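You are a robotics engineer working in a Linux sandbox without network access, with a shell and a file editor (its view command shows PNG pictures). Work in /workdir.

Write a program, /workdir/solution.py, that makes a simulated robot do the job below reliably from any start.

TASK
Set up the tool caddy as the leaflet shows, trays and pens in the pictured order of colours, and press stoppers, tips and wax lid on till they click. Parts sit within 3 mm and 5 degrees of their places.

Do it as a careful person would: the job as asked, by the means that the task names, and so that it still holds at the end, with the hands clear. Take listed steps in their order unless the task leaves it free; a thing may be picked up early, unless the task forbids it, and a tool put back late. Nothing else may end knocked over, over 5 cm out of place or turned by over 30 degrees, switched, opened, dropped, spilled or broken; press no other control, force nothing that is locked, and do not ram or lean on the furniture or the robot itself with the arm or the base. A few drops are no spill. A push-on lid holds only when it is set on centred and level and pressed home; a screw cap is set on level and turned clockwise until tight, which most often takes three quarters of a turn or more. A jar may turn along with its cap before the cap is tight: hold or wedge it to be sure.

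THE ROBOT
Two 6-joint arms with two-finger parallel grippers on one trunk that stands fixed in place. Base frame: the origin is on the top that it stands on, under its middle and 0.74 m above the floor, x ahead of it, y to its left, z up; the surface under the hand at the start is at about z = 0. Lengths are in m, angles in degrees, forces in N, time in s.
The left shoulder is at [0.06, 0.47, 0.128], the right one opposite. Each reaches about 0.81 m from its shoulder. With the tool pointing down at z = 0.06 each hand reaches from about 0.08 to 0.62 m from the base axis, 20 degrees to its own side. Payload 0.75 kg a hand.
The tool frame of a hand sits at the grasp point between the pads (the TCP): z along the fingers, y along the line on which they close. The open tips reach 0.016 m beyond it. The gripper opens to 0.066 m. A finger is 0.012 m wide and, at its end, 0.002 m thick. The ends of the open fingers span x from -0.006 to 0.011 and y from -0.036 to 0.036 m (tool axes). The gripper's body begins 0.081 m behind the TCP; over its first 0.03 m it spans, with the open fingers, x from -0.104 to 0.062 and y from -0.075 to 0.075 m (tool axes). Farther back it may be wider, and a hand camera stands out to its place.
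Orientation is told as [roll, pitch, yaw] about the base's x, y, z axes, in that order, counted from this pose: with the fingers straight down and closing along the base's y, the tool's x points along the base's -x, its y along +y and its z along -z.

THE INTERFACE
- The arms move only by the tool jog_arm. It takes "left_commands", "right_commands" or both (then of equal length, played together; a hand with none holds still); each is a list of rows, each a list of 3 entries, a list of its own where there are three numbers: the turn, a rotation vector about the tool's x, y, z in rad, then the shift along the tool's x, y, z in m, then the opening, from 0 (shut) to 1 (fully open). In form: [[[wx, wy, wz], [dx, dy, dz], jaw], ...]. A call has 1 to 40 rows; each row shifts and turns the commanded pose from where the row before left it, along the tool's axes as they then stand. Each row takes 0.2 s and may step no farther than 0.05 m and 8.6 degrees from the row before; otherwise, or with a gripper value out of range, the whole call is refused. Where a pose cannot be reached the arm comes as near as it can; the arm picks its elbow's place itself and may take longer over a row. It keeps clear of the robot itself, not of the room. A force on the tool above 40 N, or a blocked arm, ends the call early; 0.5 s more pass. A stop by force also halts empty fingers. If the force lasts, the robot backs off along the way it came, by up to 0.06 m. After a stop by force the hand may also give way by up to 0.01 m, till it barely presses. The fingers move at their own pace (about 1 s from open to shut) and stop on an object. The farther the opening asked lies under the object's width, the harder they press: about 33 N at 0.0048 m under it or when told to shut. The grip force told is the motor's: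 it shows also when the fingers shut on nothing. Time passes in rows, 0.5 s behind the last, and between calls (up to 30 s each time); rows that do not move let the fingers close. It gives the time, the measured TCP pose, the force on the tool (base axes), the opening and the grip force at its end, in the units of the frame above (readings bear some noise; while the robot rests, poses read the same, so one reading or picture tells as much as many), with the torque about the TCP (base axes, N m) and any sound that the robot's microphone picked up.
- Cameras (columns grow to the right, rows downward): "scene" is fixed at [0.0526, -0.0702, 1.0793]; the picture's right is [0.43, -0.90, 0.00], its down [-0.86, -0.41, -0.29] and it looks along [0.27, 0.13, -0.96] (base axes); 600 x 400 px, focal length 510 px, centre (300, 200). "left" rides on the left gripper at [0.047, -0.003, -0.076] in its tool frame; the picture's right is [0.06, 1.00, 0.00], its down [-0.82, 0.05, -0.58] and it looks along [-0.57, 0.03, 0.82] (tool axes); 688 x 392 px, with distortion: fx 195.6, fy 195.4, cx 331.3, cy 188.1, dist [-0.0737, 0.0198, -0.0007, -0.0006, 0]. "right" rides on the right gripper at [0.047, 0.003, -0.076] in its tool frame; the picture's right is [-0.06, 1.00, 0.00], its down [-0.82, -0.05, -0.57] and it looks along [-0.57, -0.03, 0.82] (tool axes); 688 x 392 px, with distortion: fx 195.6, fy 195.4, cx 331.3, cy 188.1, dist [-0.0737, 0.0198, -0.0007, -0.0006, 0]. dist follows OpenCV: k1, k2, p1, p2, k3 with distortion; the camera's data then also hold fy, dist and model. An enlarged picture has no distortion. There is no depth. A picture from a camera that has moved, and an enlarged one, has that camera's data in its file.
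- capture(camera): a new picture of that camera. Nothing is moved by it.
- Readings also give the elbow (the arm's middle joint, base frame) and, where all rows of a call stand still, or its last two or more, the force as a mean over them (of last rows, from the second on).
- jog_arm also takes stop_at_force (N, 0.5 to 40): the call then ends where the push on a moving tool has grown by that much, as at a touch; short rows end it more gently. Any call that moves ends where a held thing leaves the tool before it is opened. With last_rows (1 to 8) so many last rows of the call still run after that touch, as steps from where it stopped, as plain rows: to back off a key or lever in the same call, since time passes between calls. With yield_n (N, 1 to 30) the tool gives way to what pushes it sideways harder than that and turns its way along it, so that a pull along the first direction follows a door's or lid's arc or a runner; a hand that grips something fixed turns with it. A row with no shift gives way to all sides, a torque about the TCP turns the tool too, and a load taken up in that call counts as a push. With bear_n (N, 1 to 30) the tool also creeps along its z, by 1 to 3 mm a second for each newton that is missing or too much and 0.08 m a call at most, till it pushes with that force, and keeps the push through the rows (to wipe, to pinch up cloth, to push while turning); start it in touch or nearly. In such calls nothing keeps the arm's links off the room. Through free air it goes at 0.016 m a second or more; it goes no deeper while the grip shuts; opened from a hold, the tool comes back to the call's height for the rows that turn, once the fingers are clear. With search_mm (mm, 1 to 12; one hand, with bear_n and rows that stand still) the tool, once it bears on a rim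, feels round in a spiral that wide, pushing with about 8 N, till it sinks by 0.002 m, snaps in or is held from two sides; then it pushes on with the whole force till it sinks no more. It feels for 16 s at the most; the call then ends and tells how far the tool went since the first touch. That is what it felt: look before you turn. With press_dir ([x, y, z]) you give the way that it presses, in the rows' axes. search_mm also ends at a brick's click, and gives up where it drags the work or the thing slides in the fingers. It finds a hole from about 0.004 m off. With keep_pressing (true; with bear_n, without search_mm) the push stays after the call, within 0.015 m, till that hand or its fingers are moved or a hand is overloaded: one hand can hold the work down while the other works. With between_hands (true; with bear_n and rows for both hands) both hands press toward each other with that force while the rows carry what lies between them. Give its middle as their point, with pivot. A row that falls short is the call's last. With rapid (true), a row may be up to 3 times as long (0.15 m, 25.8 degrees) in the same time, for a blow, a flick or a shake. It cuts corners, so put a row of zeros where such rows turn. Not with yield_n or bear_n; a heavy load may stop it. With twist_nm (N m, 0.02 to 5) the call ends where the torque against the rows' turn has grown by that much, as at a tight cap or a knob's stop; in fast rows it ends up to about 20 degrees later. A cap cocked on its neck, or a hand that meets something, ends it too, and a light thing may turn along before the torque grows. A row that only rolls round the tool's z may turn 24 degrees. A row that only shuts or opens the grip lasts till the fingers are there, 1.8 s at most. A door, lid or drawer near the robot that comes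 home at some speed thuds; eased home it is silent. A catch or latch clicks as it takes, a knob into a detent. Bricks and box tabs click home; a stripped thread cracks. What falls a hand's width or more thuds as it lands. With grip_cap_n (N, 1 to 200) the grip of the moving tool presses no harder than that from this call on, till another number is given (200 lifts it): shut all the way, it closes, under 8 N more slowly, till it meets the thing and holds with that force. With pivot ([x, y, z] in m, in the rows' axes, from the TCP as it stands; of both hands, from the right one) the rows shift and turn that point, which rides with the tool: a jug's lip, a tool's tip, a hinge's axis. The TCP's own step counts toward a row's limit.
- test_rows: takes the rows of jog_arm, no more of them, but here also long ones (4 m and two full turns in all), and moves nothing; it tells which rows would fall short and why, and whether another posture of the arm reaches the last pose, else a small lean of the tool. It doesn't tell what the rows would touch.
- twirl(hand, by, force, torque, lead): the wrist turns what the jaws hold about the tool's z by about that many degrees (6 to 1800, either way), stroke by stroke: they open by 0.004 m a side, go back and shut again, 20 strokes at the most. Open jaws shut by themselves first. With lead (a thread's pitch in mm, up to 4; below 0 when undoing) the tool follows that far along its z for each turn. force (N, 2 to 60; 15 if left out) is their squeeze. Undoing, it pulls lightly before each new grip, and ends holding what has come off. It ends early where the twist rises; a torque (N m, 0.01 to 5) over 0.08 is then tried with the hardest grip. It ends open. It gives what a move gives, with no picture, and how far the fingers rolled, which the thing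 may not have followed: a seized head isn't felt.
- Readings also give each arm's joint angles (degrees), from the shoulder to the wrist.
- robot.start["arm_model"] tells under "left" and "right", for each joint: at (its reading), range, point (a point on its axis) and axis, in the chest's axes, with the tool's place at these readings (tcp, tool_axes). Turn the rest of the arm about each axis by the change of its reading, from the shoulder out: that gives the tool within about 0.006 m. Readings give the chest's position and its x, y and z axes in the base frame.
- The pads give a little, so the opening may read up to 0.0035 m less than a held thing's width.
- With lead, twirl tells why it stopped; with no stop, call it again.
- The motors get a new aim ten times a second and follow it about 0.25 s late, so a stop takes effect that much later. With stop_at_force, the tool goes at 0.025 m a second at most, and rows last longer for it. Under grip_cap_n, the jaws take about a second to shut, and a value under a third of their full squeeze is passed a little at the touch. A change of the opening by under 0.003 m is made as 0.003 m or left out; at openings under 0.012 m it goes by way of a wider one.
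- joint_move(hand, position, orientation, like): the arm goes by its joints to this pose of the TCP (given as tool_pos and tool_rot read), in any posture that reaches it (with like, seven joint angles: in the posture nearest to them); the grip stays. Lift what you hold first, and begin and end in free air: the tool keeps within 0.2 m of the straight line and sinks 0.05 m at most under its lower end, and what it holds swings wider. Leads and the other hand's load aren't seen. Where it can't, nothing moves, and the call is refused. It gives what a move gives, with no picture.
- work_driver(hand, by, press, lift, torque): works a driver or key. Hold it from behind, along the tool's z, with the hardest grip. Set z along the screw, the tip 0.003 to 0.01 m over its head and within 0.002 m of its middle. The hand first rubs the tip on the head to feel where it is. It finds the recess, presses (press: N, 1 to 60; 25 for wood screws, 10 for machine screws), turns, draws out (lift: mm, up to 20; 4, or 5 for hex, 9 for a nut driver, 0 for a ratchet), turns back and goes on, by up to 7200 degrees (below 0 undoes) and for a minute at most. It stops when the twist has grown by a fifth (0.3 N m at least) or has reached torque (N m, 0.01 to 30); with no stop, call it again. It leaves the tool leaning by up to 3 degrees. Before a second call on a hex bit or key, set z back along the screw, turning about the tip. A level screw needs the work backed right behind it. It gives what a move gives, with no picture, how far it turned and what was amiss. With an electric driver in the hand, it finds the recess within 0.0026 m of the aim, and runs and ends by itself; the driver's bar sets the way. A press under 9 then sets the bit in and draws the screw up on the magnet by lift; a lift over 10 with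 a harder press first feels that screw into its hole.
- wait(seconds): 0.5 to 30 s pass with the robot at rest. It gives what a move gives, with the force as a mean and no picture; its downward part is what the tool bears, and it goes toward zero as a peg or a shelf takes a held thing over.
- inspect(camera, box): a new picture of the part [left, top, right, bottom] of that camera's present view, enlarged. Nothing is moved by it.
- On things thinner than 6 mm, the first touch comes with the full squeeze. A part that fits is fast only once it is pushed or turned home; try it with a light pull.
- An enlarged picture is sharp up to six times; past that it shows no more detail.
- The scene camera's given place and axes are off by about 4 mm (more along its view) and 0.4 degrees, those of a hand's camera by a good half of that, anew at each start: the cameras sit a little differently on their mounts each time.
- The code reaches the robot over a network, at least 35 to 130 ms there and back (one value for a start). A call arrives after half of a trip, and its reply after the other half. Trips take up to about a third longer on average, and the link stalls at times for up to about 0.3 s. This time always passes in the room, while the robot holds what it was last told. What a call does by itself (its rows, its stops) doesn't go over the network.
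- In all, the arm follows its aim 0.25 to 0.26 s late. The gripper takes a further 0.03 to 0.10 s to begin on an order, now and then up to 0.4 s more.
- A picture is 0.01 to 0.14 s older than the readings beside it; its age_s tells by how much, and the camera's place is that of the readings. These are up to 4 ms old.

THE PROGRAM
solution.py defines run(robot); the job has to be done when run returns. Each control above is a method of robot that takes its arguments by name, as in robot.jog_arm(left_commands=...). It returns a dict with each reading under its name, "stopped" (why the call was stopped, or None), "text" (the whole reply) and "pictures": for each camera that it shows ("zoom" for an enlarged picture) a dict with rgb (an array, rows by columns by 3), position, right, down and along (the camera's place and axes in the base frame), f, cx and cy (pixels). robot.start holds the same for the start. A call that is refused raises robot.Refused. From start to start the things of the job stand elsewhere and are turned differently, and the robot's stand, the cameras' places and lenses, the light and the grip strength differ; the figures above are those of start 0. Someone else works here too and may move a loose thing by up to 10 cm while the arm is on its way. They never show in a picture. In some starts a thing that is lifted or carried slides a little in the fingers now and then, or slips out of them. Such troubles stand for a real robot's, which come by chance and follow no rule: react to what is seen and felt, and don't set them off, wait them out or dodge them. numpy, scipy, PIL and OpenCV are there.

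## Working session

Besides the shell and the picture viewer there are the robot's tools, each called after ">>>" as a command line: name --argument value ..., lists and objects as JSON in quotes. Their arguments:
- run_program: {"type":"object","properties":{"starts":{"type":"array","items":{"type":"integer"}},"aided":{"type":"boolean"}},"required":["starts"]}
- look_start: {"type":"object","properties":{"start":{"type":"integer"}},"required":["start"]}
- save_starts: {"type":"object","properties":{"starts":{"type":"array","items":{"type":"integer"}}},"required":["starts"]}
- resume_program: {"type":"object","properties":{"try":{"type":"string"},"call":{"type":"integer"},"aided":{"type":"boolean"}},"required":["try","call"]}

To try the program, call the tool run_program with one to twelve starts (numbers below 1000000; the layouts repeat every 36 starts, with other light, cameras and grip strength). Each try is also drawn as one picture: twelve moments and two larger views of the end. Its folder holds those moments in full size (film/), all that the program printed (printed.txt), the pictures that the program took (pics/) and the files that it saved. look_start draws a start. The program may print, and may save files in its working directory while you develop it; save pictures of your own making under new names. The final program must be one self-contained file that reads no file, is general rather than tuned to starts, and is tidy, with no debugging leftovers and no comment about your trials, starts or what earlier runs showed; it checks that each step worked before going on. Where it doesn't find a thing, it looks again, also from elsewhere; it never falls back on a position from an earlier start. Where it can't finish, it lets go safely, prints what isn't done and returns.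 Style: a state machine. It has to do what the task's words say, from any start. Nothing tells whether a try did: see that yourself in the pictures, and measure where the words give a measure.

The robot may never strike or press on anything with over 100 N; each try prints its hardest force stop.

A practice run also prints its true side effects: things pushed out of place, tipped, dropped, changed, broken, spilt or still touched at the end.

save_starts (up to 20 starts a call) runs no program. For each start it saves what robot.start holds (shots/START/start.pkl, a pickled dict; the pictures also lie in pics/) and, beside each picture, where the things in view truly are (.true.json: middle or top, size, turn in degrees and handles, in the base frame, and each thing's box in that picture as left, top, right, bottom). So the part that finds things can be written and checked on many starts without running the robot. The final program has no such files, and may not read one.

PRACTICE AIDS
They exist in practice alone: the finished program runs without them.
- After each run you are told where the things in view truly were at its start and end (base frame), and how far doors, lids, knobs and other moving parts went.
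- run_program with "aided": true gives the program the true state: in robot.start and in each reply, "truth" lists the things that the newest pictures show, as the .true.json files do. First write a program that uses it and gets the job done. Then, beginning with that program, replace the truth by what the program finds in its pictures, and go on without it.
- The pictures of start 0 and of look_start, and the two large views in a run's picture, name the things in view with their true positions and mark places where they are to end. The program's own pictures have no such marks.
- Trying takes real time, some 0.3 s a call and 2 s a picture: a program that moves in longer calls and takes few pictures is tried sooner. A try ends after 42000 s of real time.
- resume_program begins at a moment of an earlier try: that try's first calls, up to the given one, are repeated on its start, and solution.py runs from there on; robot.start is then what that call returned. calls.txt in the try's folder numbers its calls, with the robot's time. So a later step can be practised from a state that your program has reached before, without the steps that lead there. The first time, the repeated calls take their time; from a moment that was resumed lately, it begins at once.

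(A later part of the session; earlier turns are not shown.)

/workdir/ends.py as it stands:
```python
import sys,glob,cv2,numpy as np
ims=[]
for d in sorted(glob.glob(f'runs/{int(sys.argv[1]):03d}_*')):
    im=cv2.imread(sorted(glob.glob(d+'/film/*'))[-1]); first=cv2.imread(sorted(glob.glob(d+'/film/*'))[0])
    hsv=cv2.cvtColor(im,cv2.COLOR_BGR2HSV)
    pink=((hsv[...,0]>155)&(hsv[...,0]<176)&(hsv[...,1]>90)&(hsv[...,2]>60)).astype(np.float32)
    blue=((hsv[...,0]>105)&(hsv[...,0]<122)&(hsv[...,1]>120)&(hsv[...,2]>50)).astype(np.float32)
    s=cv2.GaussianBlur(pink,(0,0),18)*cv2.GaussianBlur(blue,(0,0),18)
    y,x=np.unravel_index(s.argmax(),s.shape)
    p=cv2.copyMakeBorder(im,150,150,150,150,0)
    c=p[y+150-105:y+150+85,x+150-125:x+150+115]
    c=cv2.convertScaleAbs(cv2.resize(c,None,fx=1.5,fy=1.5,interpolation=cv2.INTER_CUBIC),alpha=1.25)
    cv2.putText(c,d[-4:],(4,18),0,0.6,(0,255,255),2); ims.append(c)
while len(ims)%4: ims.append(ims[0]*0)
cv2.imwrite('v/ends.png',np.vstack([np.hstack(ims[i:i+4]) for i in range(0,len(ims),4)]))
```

>>> run_program --starts '[9203,9240,9277,9314,9351,9388,9425,9462,9499,9536,9573,9610]'

```text
start 9203: the program ran to its end; ended at 961 s after 605 calls; force stops 0; side effects: none; picture: runs/090_start9203/film.png
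truly, at the start (base frame, m): tool caddy middle [0.332, 0.081, 0.017], turned -88.0 degrees; spouted tray middle [0.149, 0.237, 0.009], turned 115.0 degrees; spouted tray middle [0.489, 0.325, 0.009], turned 50.0 degrees; spouted tray middle [0.224, 0.535, 0.009], turned -50.0 degrees; spouted tray middle [0.334, 0.288, 0.009], turned -64.0 degrees; resin pen middle [0.406, -0.235, 0.019], turned -58.0 degrees; resin pen middle [0.354, -0.152, 0.019], turned -58.0 degrees; resin pen middle [0.381, -0.195, 0.019], turned -58.0 degrees; wax pot middle [0.199, 0.023, 0.011], turned -134.0 degrees; spout stopper middle [0.509, 0.413, 0.005], turned -28.0 degrees; spout stopper middle [0.466, 0.096, 0.005], turned 101.0 degrees; spout stopper middle [0.47, 0.48, 0.005], turned -123.0 degrees; spout stopper middle [0.196, 0.373, 0.005], turned 32.0 degrees; placer tip middle [0.119, 0.079, 0.007], turned 9.0 degrees; placer tip middle [0.198, -0.209, 0.007], turned 122.0 degrees; placer tip middle [0.162, -0.292, 0.007], turned -120.0 degrees
truly, at the end (base frame, m): tool caddy middle [0.333, 0.081, 0.017], turned -88.0 degrees; spouted tray middle [0.303, 0.175, 0.021], turned -88.0 degrees; spouted tray middle [0.306, 0.111, 0.021], turned -88.0 degrees; spouted tray middle [0.309, 0.048, 0.021], turned -88.0 degrees; spouted tray middle [0.311, -0.016, 0.021], turned -88.0 degrees; resin pen middle [0.387, 0.18, 0.068], turned 146.0 degrees; resin pen middle [0.389, 0.12, 0.068], turned 117.0 degrees; resin pen middle [0.392, 0.06, 0.068], turned 97.0 degrees; wax pot middle [0.395, -0.012, 0.023], turned -102.0 degrees; spout stopper middle [0.348, -0.015, 0.029], turned 92.0 degrees; spout stopper middle [0.34, 0.177, 0.029], turned 93.0 degrees; spout stopper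 middle [0.345, 0.049, 0.029], turned 92.0 degrees; spout stopper middle [0.343, 0.113, 0.029], turned 92.0 degrees; placer tip middle [0.389, 0.119, 0.129], turned 93.0 degrees; placer tip middle [0.392, 0.06, 0.129], turned 92.0 degrees; placer tip middle [0.387, 0.179, 0.13], turned 92.0 degrees
The caddy is set up.

start 9240: the program ran to its end; ended at 1097 s after 670 calls; force stops 0; side effects: none; picture: runs/090_start9240/film.png
truly, at the start (base frame, m): tool caddy middle [0.33, -0.02, 0.017], turned -90.0 degrees; spouted tray middle [0.501, 0.326, 0.009], turned -115.0 degrees; spouted tray middle [0.144, -0.015, 0.009], turned -173.0 degrees; spouted tray middle [0.142, 0.307, 0.009], turned 40.0 degrees; spouted tray middle [0.245, 0.214, 0.009], turned -11.0 degrees; resin pen middle [0.2, -0.379, 0.019], turned -120.0 degrees; resin pen middle [0.249, -0.295, 0.019], turned -120.0 degrees; resin pen middle [0.224, -0.338, 0.019], turned -120.0 degrees; wax pot middle [0.474, -0.105, 0.011], turned 117.0 degrees; spout stopper middle [0.466, 0.405, 0.005], turned -145.0 degrees; spout stopper middle [0.349, 0.331, 0.005], turned -64.0 degrees; spout stopper middle [0.31, 0.216, 0.005], turned 165.0 degrees; spout stopper middle [0.358, 0.182, 0.005], turned -33.0 degrees; placer tip middle [0.213, -0.046, 0.007], turned 62.0 degrees; placer tip middle [0.408, -0.407, 0.007], turned 77.0 degrees; placer tip middle [0.472, -0.263, 0.007], turned -111.0 degrees
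truly, at the end (base frame, m): tool caddy middle [0.33, -0.02, 0.017], turned -90.0 degrees; spouted tray middle [0.304, 0.076, 0.021], turned -90.0 degrees; spouted tray middle [0.304, 0.011, 0.021], turned -90.0 degrees; spouted tray middle [0.304, -0.052, 0.021], turned -90.0 degrees; spouted tray middle [0.305, -0.115, 0.021], turned -90.0 degrees; resin pen middle [0.388, 0.076, 0.068], turned 169.0 degrees; resin pen middle [0.388, 0.016, 0.068], turned 70.0 degrees; resin pen middle [0.388, -0.044, 0.068], turned -167.0 degrees; wax pot middle [0.388, -0.116, 0.023], turned 121.0 degrees; spout stopper middle [0.342, -0.115, 0.029], turned 90.0 degrees; spout stopper middle [0.341, -0.053, 0.029], turned 90.0 degrees; spout stopper middle [0.341, 0.011, 0.029], turned 90.0 degrees; spout stopper middle [0.341, 0.075, 0.029], turned 90.0 degrees; placer tip middle [0.388, -0.044, 0.129], turned -90.0 degrees; placer tip middle [0.389, 0.016, 0.129], turned -90.0 degrees; placer tip middle [0.388, 0.077, 0.129], turned -90.0 degrees
The caddy is set up.

start 9277: the program ran to its end; ended at 955 s after 613 calls; force stops 0; side effects: none; picture: runs/090_start9277/film.png
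truly, at the start (base frame, m): tool caddy middle [0.271, -0.005, 0.017], turned -163.0 degrees; spouted tray middle [0.162, 0.279, 0.009], turned 65.0 degrees; spouted tray middle [0.389, 0.235, 0.009], turned 178.0 degrees; spouted tray middle [0.215, 0.395, 0.009], turned -12.0 degrees; spouted tray middle [0.3, 0.175, 0.009], turned -105.0 degrees; resin pen middle [0.291, -0.392, 0.019], turned -88.0 degrees; resin pen middle [0.287, -0.294, 0.019], turned -88.0 degrees; resin pen middle [0.289, -0.344, 0.019], turned -88.0 degrees; wax pot middle [0.299, -0.202, 0.011], turned -111.0 degrees; spout stopper middle [0.139, 0.145, 0.005], turned 0.0 degrees; spout stopper middle [0.465, 0.307, 0.005], turned 64.0 degrees; spout stopper middle [0.446, 0.119, 0.005], turned 175.0 degrees; spout stopper middle [0.407, 0.327, 0.005], turned 31.0 degrees; placer tip middle [0.165, -0.225, 0.007], turned -7.0 degrees; placer tip middle [0.455, -0.245, 0.007], turned -41.0 degrees; placer tip middle [0.493, -0.37, 0.007], turned -162.0 degrees
truly, at the end (base frame, m): tool caddy middle [0.271, -0.005, 0.017], turned -163.0 degrees; spouted tray middle [0.355, 0.048, 0.021], turned -163.0 degrees; spouted tray middle [0.294, 0.03, 0.021], turned -163.0 degrees; spouted tray middle [0.233, 0.011, 0.021], turned -163.0 degrees; spouted tray middle [0.171, -0.007, 0.021], turned -163.0 degrees; resin pen middle [0.379, -0.032, 0.068], turned 171.0 degrees; resin pen middle [0.323, -0.049, 0.068], turned 65.0 degrees; resin pen middle [0.265, -0.067, 0.068], turned -174.0 degrees; wax pot middle [0.196, -0.088, 0.023], turned 97.0 degrees; spout stopper middle [0.305, -0.005, 0.029], turned -163.0 degrees; spout stopper middle [0.243, -0.025, 0.029], turned -163.0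 degrees; spout stopper middle [0.365, 0.013, 0.029], turned 17.0 degrees; spout stopper middle [0.182, -0.043, 0.029], turned -163.0 degrees; placer tip middle [0.265, -0.067, 0.129], turned -165.0 degrees; placer tip middle [0.323, -0.049, 0.129], turned -163.0 degrees; placer tip middle [0.379, -0.032, 0.129], turned -162.0 degrees
The caddy is set up.

start 9314: the program ran to its end; ended at 1088 s after 637 calls; force stops 0; side effects: none; picture: runs/090_start9314/film.png
truly, at the start (base frame, m): tool caddy middle [0.33, -0.02, 0.017], turned -90.0 degrees; spouted tray middle [0.242, 0.435, 0.009], turned -62.0 degrees; spouted tray middle [0.371, 0.165, 0.009], turned -88.0 degrees; spouted tray middle [0.182, 0.284, 0.009], turned 60.0 degrees; spouted tray middle [0.37, 0.297, 0.009], turned 92.0 degrees; resin pen middle [0.306, -0.329, 0.019], turned -109.0 degrees; resin pen middle [0.339, -0.237, 0.019], turned -109.0 degrees; resin pen middle [0.322, -0.284, 0.019], turned -109.0 degrees; wax pot middle [0.179, -0.113, 0.011], turned -179.0 degrees; spout stopper middle [0.499, 0.272, 0.005], turned -128.0 degrees; spout stopper middle [0.617, 0.297, 0.005], turned -105.0 degrees; spout stopper middle [0.212, 0.175, 0.005], turned 101.0 degrees; spout stopper middle [0.448, 0.375, 0.005], turned 74.0 degrees; placer tip middle [0.446, -0.043, 0.007], turned 177.0 degrees; placer tip middle [0.228, -0.434, 0.007], turned -164.0 degrees; placer tip middle [0.49, -0.245, 0.007], turned 79.0 degrees
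truly, at the end (base frame, m): tool caddy middle [0.33, -0.02, 0.017], turned -90.0 degrees; spouted tray middle [0.304, 0.076, 0.021], turned -90.0 degrees; spouted tray middle [0.304, 0.012, 0.021], turned -90.0 degrees; spouted tray middle [0.304, -0.052, 0.021], turned -90.0 degrees; spouted tray middle [0.305, -0.116, 0.021], turned -90.0 degrees; resin pen middle [0.388, 0.076, 0.068], turned 110.0 degrees; resin pen middle [0.388, 0.016, 0.068], turned 85.0 degrees; resin pen middle [0.388, -0.045, 0.068], turned 68.0 degrees; wax pot middle [0.389, -0.117, 0.023], turned 108.0 degrees; spout stopper middle [0.341, 0.012, 0.029], turned 90.0 degrees; spout stopper middle [0.341, 0.076, 0.029], turned 90.0 degrees; spout stopper middle [0.341, -0.052, 0.029], turned 90.0 degrees; spout stopper middle [0.342, -0.117, 0.029], turned 90.0 degrees; placer tip middle [0.388, -0.045, 0.129], turned 90.0 degrees; placer tip middle [0.388, 0.016, 0.129], turned 89.0 degrees; placer tip middle [0.388, 0.076, 0.13], turned -89.0 degrees
The caddy is set up.

start 9351: the program ran to its end; ended at 1062 s after 646 calls; force stops 0; side effects: none; picture: runs/090_start9351/film.png
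truly, at the start (base frame, m): tool caddy middle [0.33, -0.02, 0.017], turned -90.0 degrees; spouted tray middle [0.186, 0.079, 0.009], turned 23.0 degrees; spouted tray middle [0.43, 0.275, 0.009], turned -141.0 degrees; spouted tray middle [0.563, 0.349, 0.009], turned 100.0 degrees; spouted tray middle [0.269, 0.391, 0.009], turned -170.0 degrees; resin pen middle [0.307, -0.369, 0.019], turned -90.0 degrees; resin pen middle [0.307, -0.271, 0.019], turned -90.0 degrees; resin pen middle [0.307, -0.321, 0.019], turned -90.0 degrees; wax pot middle [0.462, -0.155, 0.011], turned 84.0 degrees; spout stopper middle [0.335, 0.171, 0.005], turned 35.0 degrees; spout stopper middle [0.199, 0.178, 0.005], turned -66.0 degrees; spout stopper middle [0.428, 0.135, 0.005], turned 74.0 degrees; spout stopper middle [0.271, 0.159, 0.005], turned -51.0 degrees; placer tip middle [0.453, 0.035, 0.007], turned 65.0 degrees; placer tip middle [0.449, -0.428, 0.007], turned -82.0 degrees; placer tip middle [0.214, -0.248, 0.007], turned -158.0 degrees
truly, at the end (base frame, m): tool caddy middle [0.33, -0.02, 0.017], turned -90.0 degrees; spouted tray middle [0.305, 0.076, 0.021], turned -90.0 degrees; spouted tray middle [0.305, 0.012, 0.021], turned -90.0 degrees; spouted tray middle [0.304, -0.051, 0.021], turned -90.0 degrees; spouted tray middle [0.305, -0.115, 0.021], turned -90.0 degrees; resin pen middle [0.388, 0.077, 0.068], turned 123.0 degrees; resin pen middle [0.388, 0.016, 0.068], turned 130.0 degrees; resin pen middle [0.388, -0.043, 0.068], turned 176.0 degrees; wax pot middle [0.389, -0.116, 0.023], turned -112.0 degrees; spout stopper middle [0.342, 0.076, 0.029], turned 90.0 degrees; spout stopper middle [0.341, -0.051, 0.029], turned 90.0 degrees; spout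 stopper middle [0.342, -0.115, 0.029], turned 90.0 degrees; spout stopper middle [0.342, 0.012, 0.029], turned 90.0 degrees; placer tip middle [0.388, -0.043, 0.129], turned 90.0 degrees; placer tip middle [0.388, 0.076, 0.129], turned -89.0 degrees; placer tip middle [0.388, 0.017, 0.13], turned -90.0 degrees
stopper of the white tray: it has moved
The caddy is set up.

start 9388: the program ran to its end; ended at 967 s after 577 calls; force stops 0; side effects: none; picture: runs/090_start9388/film.png
truly, at the start (base frame, m): tool caddy middle [0.271, -0.004, 0.017], turned -90.0 degrees; spouted tray middle [0.323, 0.267, 0.009], turned 21.0 degrees; spouted tray middle [0.407, 0.093, 0.009], turned 176.0 degrees; spouted tray middle [0.365, 0.45, 0.009], turned 114.0 degrees; spouted tray middle [0.478, 0.286, 0.009], turned 34.0 degrees; resin pen middle [0.232, -0.362, 0.019], turned -84.0 degrees; resin pen middle [0.222, -0.264, 0.019], turned -84.0 degrees; resin pen middle [0.227, -0.314, 0.019], turned -84.0 degrees; wax pot middle [0.414, -0.112, 0.011], turned 116.0 degrees; spout stopper middle [0.423, -0.049, 0.005], turned -61.0 degrees; spout stopper middle [0.036, 0.135, 0.005], turned -176.0 degrees; spout stopper middle [0.116, 0.256, 0.005], turned 41.0 degrees; spout stopper middle [0.306, 0.167, 0.005], turned -42.0 degrees; placer tip middle [0.373, -0.184, 0.007], turned -23.0 degrees; placer tip middle [0.388, -0.286, 0.007], turned 69.0 degrees; placer tip middle [0.362, -0.408, 0.007], turned 157.0 degrees
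truly, at the end (base frame, m): tool caddy middle [0.271, -0.004, 0.017], turned -90.0 degrees; spouted tray middle [0.245, 0.092, 0.021], turned -90.0 degrees; spouted tray middle [0.245, 0.029, 0.021], turned -90.0 degrees; spouted tray middle [0.246, -0.036, 0.021], turned -90.0 degrees; spouted tray middle [0.245, -0.099, 0.021], turned -90.0 degrees; resin pen middle [0.329, 0.092, 0.068], turned 116.0 degrees; resin pen middle [0.329, 0.033, 0.068], turned 88.0 degrees; resin pen middle [0.329, -0.028, 0.068], turned 77.0 degrees; wax pot middle [0.329, -0.1, 0.023], turned 58.0 degrees; spout stopper middle [0.282, 0.029, 0.029], turned 90.0 degrees; spout stopper middle [0.282, 0.092, 0.029], turned 90.0 degrees; spout stopper middle [0.283, -0.036, 0.029], turned 90.0 degrees; spout stopper middle [0.282, -0.099, 0.029], turned 90.0 degrees; placer tip middle [0.329, 0.033, 0.129], turned -90.0 degrees; placer tip middle [0.329, -0.028, 0.129], turned -91.0 degrees; placer tip middle [0.329, 0.092, 0.129], turned -90.0 degrees
green tray: it has moved
The caddy is set up.

start 9425: the program ran to its end; ended at 1155 s after 686 calls; force stops 0; side effects: none; picture: runs/090_start9425/film.png
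truly, at the start (base frame, m): tool caddy middle [0.311, 0.01, 0.017], turned 178.0 degrees; spouted tray middle [0.539, 0.277, 0.009], turned 60.0 degrees; spouted tray middle [0.411, 0.163, 0.009], turned -73.0 degrees; spouted tray middle [0.296, 0.377, 0.009], turned 11.0 degrees; spouted tray middle [0.245, 0.208, 0.009], turned -176.0 degrees; resin pen middle [0.27, -0.316, 0.019], turned -94.0 degrees; resin pen middle [0.276, -0.218, 0.019], turned -94.0 degrees; resin pen middle [0.273, -0.268, 0.019], turned -94.0 degrees; wax pot middle [0.194, -0.157, 0.011], turned -26.0 degrees; spout stopper middle [0.182, 0.197, 0.005], turned 58.0 degrees; spout stopper middle [0.39, 0.36, 0.005], turned 52.0 degrees; spout stopper middle [0.211, 0.379, 0.005], turned 154.0 degrees; spout stopper middle [0.302, 0.167, 0.005], turned -168.0 degrees; placer tip middle [0.49, -0.071, 0.007], turned -55.0 degrees; placer tip middle [0.485, -0.21, 0.007], turned -84.0 degrees; placer tip middle [0.201, -0.38, 0.007], turned -156.0 degrees
truly, at the end (base frame, m): tool caddy middle [0.312, 0.009, 0.017], turned 178.0 degrees; spouted tray middle [0.408, 0.031, 0.021], turned 178.0 degrees; spouted tray middle [0.345, 0.034, 0.021], turned 178.0 degrees; spouted tray middle [0.281, 0.036, 0.021], turned 178.0 degrees; spouted tray middle [0.216, 0.038, 0.021], turned 178.0 degrees; resin pen middle [0.405, -0.052, 0.068], turned 50.0 degrees; resin pen middle [0.345, -0.05, 0.068], turned 62.0 degrees; resin pen middle [0.285, -0.047, 0.068], turned 34.0 degrees; wax pot middle [0.213, -0.044, 0.023], turned 163.0 degrees; spout stopper middle [0.28, -0.001, 0.029], turned -2.0 degrees; spout stopper middle [0.344, -0.003, 0.029], turned -2.0 degrees; spout stopper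 middle [0.215, 0.001, 0.029], turned -3.0 degrees; spout stopper middle [0.406, -0.005, 0.029], turned -2.0 degrees; placer tip middle [0.345, -0.05, 0.129], turned -2.0 degrees; placer tip middle [0.406, -0.052, 0.129], turned 177.0 degrees; placer tip middle [0.285, -0.047, 0.129], turned 177.0 degrees
tip of the teal pen: it has moved
The caddy is set up.

start 9462: the program ran to its end; ended at 1141 s after 659 calls; force stops 0; side effects: none; picture: runs/090_start9462/film.png
truly, at the start (base frame, m): tool caddy middle [0.374, -0.029, 0.017], turned 96.0 degrees; spouted tray middle [0.558, 0.321, 0.009], turned 24.0 degrees; spouted tray middle [0.291, 0.22, 0.009], turned 72.0 degrees; spouted tray middle [0.232, 0.329, 0.009], turned -86.0 degrees; spouted tray middle [0.155, 0.093, 0.009], turned 27.0 degrees; resin pen middle [0.277, -0.389, 0.019], turned -99.0 degrees; resin pen middle [0.293, -0.293, 0.019], turned -99.0 degrees; resin pen middle [0.285, -0.342, 0.019], turned -99.0 degrees; wax pot middle [0.192, -0.104, 0.011], turned -60.0 degrees; spout stopper middle [0.23, 0.061, 0.005], turned 134.0 degrees; spout stopper middle [0.401, 0.388, 0.005], turned -102.0 degrees; spout stopper middle [0.207, 0.216, 0.005], turned -43.0 degrees; spout stopper middle [0.277, 0.397, 0.005], turned -105.0 degrees; placer tip middle [0.236, 0.006, 0.007], turned -46.0 degrees; placer tip middle [0.119, -0.257, 0.007], turned 177.0 degrees; placer tip middle [0.574, -0.289, 0.007], turned -93.0 degrees
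truly, at the end (base frame, m): tool caddy middle [0.374, -0.029, 0.017], turned 96.0 degrees; spouted tray middle [0.409, -0.122, 0.021], turned 96.0 degrees; spouted tray middle [0.403, -0.058, 0.021], turned 96.0 degrees; spouted tray middle [0.397, 0.005, 0.021], turned 96.0 degrees; spouted tray middle [0.391, 0.069, 0.021], turned 96.0 degrees; resin pen middle [0.326, -0.13, 0.068], turned 108.0 degrees; resin pen middle [0.32, -0.07, 0.068], turned -165.0 degrees; resin pen middle [0.314, -0.01, 0.068], turned 100.0 degrees; wax pot middle [0.307, 0.061, 0.023], turned 143.0 degrees; spout stopper middle [0.372, -0.126, 0.029], turned 96.0 degrees; spout stopper middle [0.36, 0.002, 0.029], turned 96.0 degrees; spout stopper middle [0.366, -0.062, 0.029], turned 96.0 degrees; spout stopper middle [0.354, 0.065, 0.029], turned 96.0 degrees; placer tip middle [0.314, -0.01, 0.13], turned -85.0 degrees; placer tip middle [0.32, -0.07, 0.129], turned -85.0 degrees; placer tip middle [0.326, -0.13, 0.129], turned -85.0 degrees
The caddy is set up.

start 9499: the program ran to its end; ended at 1050 s after 617 calls; force stops 0; side effects: none; picture: runs/090_start9499/film.png
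truly, at the start (base frame, m): tool caddy middle [0.4, 0.008, 0.017], turned -88.0 degrees; spouted tray middle [0.231, 0.069, 0.009], turned -106.0 degrees; spouted tray middle [0.416, 0.305, 0.009], turned 143.0 degrees; spouted tray middle [0.549, 0.316, 0.009], turned -87.0 degrees; spouted tray middle [0.301, 0.442, 0.009], turned 126.0 degrees; resin pen middle [0.316, -0.393, 0.019], turned -109.0 degrees; resin pen middle [0.348, -0.3, 0.019], turned -109.0 degrees; resin pen middle [0.331, -0.347, 0.019], turned -109.0 degrees; wax pot middle [0.204, -0.004, 0.011], turned -62.0 degrees; spout stopper middle [0.246, 0.209, 0.005], turned -169.0 degrees; spout stopper middle [0.417, 0.413, 0.005], turned -14.0 degrees; spout stopper middle [0.477, 0.199, 0.005], turned 119.0 degrees; spout stopper middle [0.151, 0.16, 0.005], turned 21.0 degrees; placer tip middle [0.391, -0.193, 0.007], turned 33.0 degrees; placer tip middle [0.212, -0.376, 0.007], turned 115.0 degrees; placer tip middle [0.462, -0.357, 0.007], turned 35.0 degrees
truly, at the end (base frame, m): tool caddy middle [0.4, 0.009, 0.017], turned -88.0 degrees; spouted tray middle [0.371, 0.103, 0.021], turned -88.0 degrees; spouted tray middle [0.372, 0.04, 0.021], turned -88.0 degrees; spouted tray middle [0.375, -0.025, 0.021], turned -88.0 degrees; spouted tray middle [0.377, -0.088, 0.021], turned -88.0 degrees; resin pen middle [0.455, 0.106, 0.068], turned 129.0 degrees; resin pen middle [0.457, 0.047, 0.068], turned -170.0 degrees; resin pen middle [0.458, -0.013, 0.068], turned 175.0 degrees; wax pot middle [0.46, -0.086, 0.023], turned -8.0 degrees; spout stopper middle [0.412, -0.023, 0.029], turned 92.0 degrees; spout stopper middle [0.414, -0.086, 0.029], turned 92.0 degrees; spout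 stopper middle [0.408, 0.105, 0.029], turned 92.0 degrees; spout stopper middle [0.409, 0.041, 0.029], turned 92.0 degrees; placer tip middle [0.458, -0.013, 0.129], turned 92.0 degrees; placer tip middle [0.457, 0.046, 0.129], turned 91.0 degrees; placer tip middle [0.455, 0.106, 0.129], turned -88.0 degrees
The caddy is set up.

start 9536: the program ran to its end; ended at 1092 s after 656 calls; force stops 0; side effects: none; picture: runs/090_start9536/film.png
truly, at the start (base frame, m): tool caddy middle [0.33, 0.03, 0.017], turned -90.0 degrees; spouted tray middle [0.598, 0.337, 0.009], turned 11.0 degrees; spouted tray middle [0.461, 0.041, 0.009], turned 177.0 degrees; spouted tray middle [0.461, 0.347, 0.009], turned 18.0 degrees; spouted tray middle [0.334, 0.28, 0.009], turned -107.0 degrees; resin pen middle [0.298, -0.33, 0.019], turned -85.0 degrees; resin pen middle [0.29, -0.232, 0.019], turned -85.0 degrees; resin pen middle [0.294, -0.282, 0.019], turned -85.0 degrees; wax pot middle [0.381, -0.172, 0.011], turned -25.0 degrees; spout stopper middle [0.127, 0.068, 0.005], turned 98.0 degrees; spout stopper middle [0.248, 0.301, 0.005], turned -152.0 degrees; spout stopper middle [0.436, 0.204, 0.005], turned 30.0 degrees; spout stopper middle [0.181, 0.367, 0.005], turned 156.0 degrees; placer tip middle [0.163, -0.073, 0.007], turned -52.0 degrees; placer tip middle [0.573, -0.246, 0.007], turned -135.0 degrees; placer tip middle [0.426, -0.338, 0.007], turned -104.0 degrees
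truly, at the end (base frame, m): tool caddy middle [0.332, 0.028, 0.017], turned -90.0 degrees; spouted tray middle [0.306, 0.124, 0.021], turned -90.0 degrees; spouted tray middle [0.306, 0.06, 0.021], turned -90.0 degrees; spouted tray middle [0.307, -0.004, 0.021], turned -90.0 degrees; spouted tray middle [0.306, -0.067, 0.021], turned -90.0 degrees; resin pen middle [0.39, 0.125, 0.068], turned 114.0 degrees; resin pen middle [0.39, 0.065, 0.068], turned 118.0 degrees; resin pen middle [0.39, 0.005, 0.068], turned 59.0 degrees; wax pot middle [0.391, -0.067, 0.023], turned -13.0 degrees; spout stopper middle [0.343, 0.06, 0.029], turned 90.0 degrees; spout stopper middle [0.343, 0.124, 0.029], turned 91.0 degrees; spout stopper middle [0.344, -0.004, 0.029], turned 90.0 degrees; spout stopper middle [0.343, -0.067, 0.029], turned 90.0 degrees; placer tip middle [0.39, 0.005, 0.129], turned -90.0 degrees; placer tip middle [0.39, 0.125, 0.129], turned -90.0 degrees; placer tip middle [0.39, 0.065, 0.129], turned -89.0 degrees
white tray: it has moved
The caddy is set up.

start 9573: the program ran to its end; ended at 1128 s after 679 calls; force stops 0; side effects: none; picture: runs/090_start9573/film.png
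truly, at the start (base frame, m): tool caddy middle [0.33, -0.02, 0.017], turned -90.0 degrees; spouted tray middle [0.524, 0.275, 0.009], turned -17.0 degrees; spouted tray middle [0.399, 0.175, 0.009], turned -111.0 degrees; spouted tray middle [0.146, 0.206, 0.009], turned -32.0 degrees; spouted tray middle [0.248, 0.414, 0.009], turned -42.0 degrees; resin pen middle [0.216, -0.369, 0.019], turned -56.0 degrees; resin pen middle [0.16, -0.288, 0.019], turned -56.0 degrees; resin pen middle [0.189, -0.329, 0.019], turned -56.0 degrees; wax pot middle [0.162, 0.032, 0.011], turned -168.0 degrees; spout stopper middle [0.21, -0.002, 0.005], turned 7.0 degrees; spout stopper middle [0.448, -0.026, 0.005], turned -125.0 degrees; spout stopper middle [0.402, 0.375, 0.005], turned -115.0 degrees; spout stopper middle [0.338, 0.425, 0.005], turned 50.0 degrees; placer tip middle [0.404, -0.221, 0.007], turned 161.0 degrees; placer tip middle [0.3, -0.332, 0.007], turned 19.0 degrees; placer tip middle [0.422, -0.423, 0.007], turned 1.0 degrees
truly, at the end (base frame, m): tool caddy middle [0.329, -0.02, 0.017], turned -90.0 degrees; spouted tray middle [0.303, 0.076, 0.021], turned -91.0 degrees; spouted tray middle [0.304, 0.012, 0.021], turned -90.0 degrees; spouted tray middle [0.303, -0.053, 0.021], turned -90.0 degrees; spouted tray middle [0.303, -0.117, 0.021], turned -90.0 degrees; resin pen middle [0.388, 0.075, 0.068], turned 91.0 degrees; resin pen middle [0.387, 0.016, 0.068], turned 79.0 degrees; resin pen middle [0.387, -0.045, 0.068], turned 78.0 degrees; wax pot middle [0.386, -0.116, 0.023], turned -96.0 degrees; spout stopper middle [0.341, 0.012, 0.029], turned 89.0 degrees; spout stopper middle [0.34, 0.075, 0.029], turned 90.0 degrees; spout stopper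 middle [0.34, -0.117, 0.029], turned 90.0 degrees; spout stopper middle [0.34, -0.053, 0.029], turned 90.0 degrees; placer tip middle [0.387, 0.016, 0.129], turned -91.0 degrees; placer tip middle [0.387, -0.045, 0.129], turned 90.0 degrees; placer tip middle [0.388, 0.075, 0.129], turned -91.0 degrees
The caddy is set up.

start 9610: the program ran to its end; ended at 921 s after 551 calls; force stops 0; side effects: none; picture: runs/090_start9610/film.png
truly, at the start (base frame, m): tool caddy middle [0.329, -0.013, 0.017], turned -95.0 degrees; spouted tray middle [0.126, 0.054, 0.009], turned -175.0 degrees; spouted tray middle [0.406, 0.17, 0.009], turned -94.0 degrees; spouted tray middle [0.51, 0.303, 0.009], turned -33.0 degrees; spouted tray middle [0.15, 0.204, 0.009], turned 166.0 degrees; resin pen middle [0.341, -0.385, 0.019], turned -83.0 degrees; resin pen middle [0.33, -0.288, 0.019], turned -83.0 degrees; resin pen middle [0.336, -0.337, 0.019], turned -83.0 degrees; wax pot middle [0.147, -0.179, 0.011], turned 123.0 degrees; spout stopper middle [0.358, 0.402, 0.005], turned 174.0 degrees; spout stopper middle [0.262, 0.198, 0.005], turned 65.0 degrees; spout stopper middle [0.281, 0.355, 0.005], turned -121.0 degrees; spout stopper middle [0.385, 0.242, 0.005], turned -161.0 degrees; placer tip middle [0.207, -0.098, 0.007], turned -20.0 degrees; placer tip middle [0.377, -0.44, 0.007], turned 92.0 degrees; placer tip middle [0.449, -0.327, 0.007], turned -7.0 degrees
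truly, at the end (base frame, m): tool caddy middle [0.329, -0.013, 0.017], turned -95.0 degrees; spouted tray middle [0.311, 0.085, 0.021], turned -95.0 degrees; spouted tray middle [0.306, 0.021, 0.021], turned -95.0 degrees; spouted tray middle [0.3, -0.042, 0.021], turned -95.0 degrees; spouted tray middle [0.296, -0.106, 0.021], turned -95.0 degrees; resin pen middle [0.394, 0.078, 0.068], turned 74.0 degrees; resin pen middle [0.389, 0.018, 0.068], turned 93.0 degrees; resin pen middle [0.385, -0.041, 0.068], turned -148.0 degrees; wax pot middle [0.378, -0.113, 0.023], turned 106.0 degrees; spout stopper middle [0.333, -0.109, 0.029], turned 85.0 degrees; spout stopper middle [0.343, 0.018, 0.029], turned 85.0 degrees; spout stopper middle [0.337, -0.045, 0.029], turned 85.0 degrees; spout stopper middle [0.348, 0.082, 0.029], turned 85.0 degrees; placer tip middle [0.385, -0.041, 0.129], turned -95.0 degrees; placer tip middle [0.389, 0.018, 0.129], turned -95.0 degrees; placer tip middle [0.394, 0.078, 0.129], turned -95.0 degrees
The caddy is set up.
```

```bash
cd /workdir && cmp solution.py built_088.py && echo same && wc solution.py && python ends.py 90
```

```text
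same
  2694  16838 132846 solution.py
```

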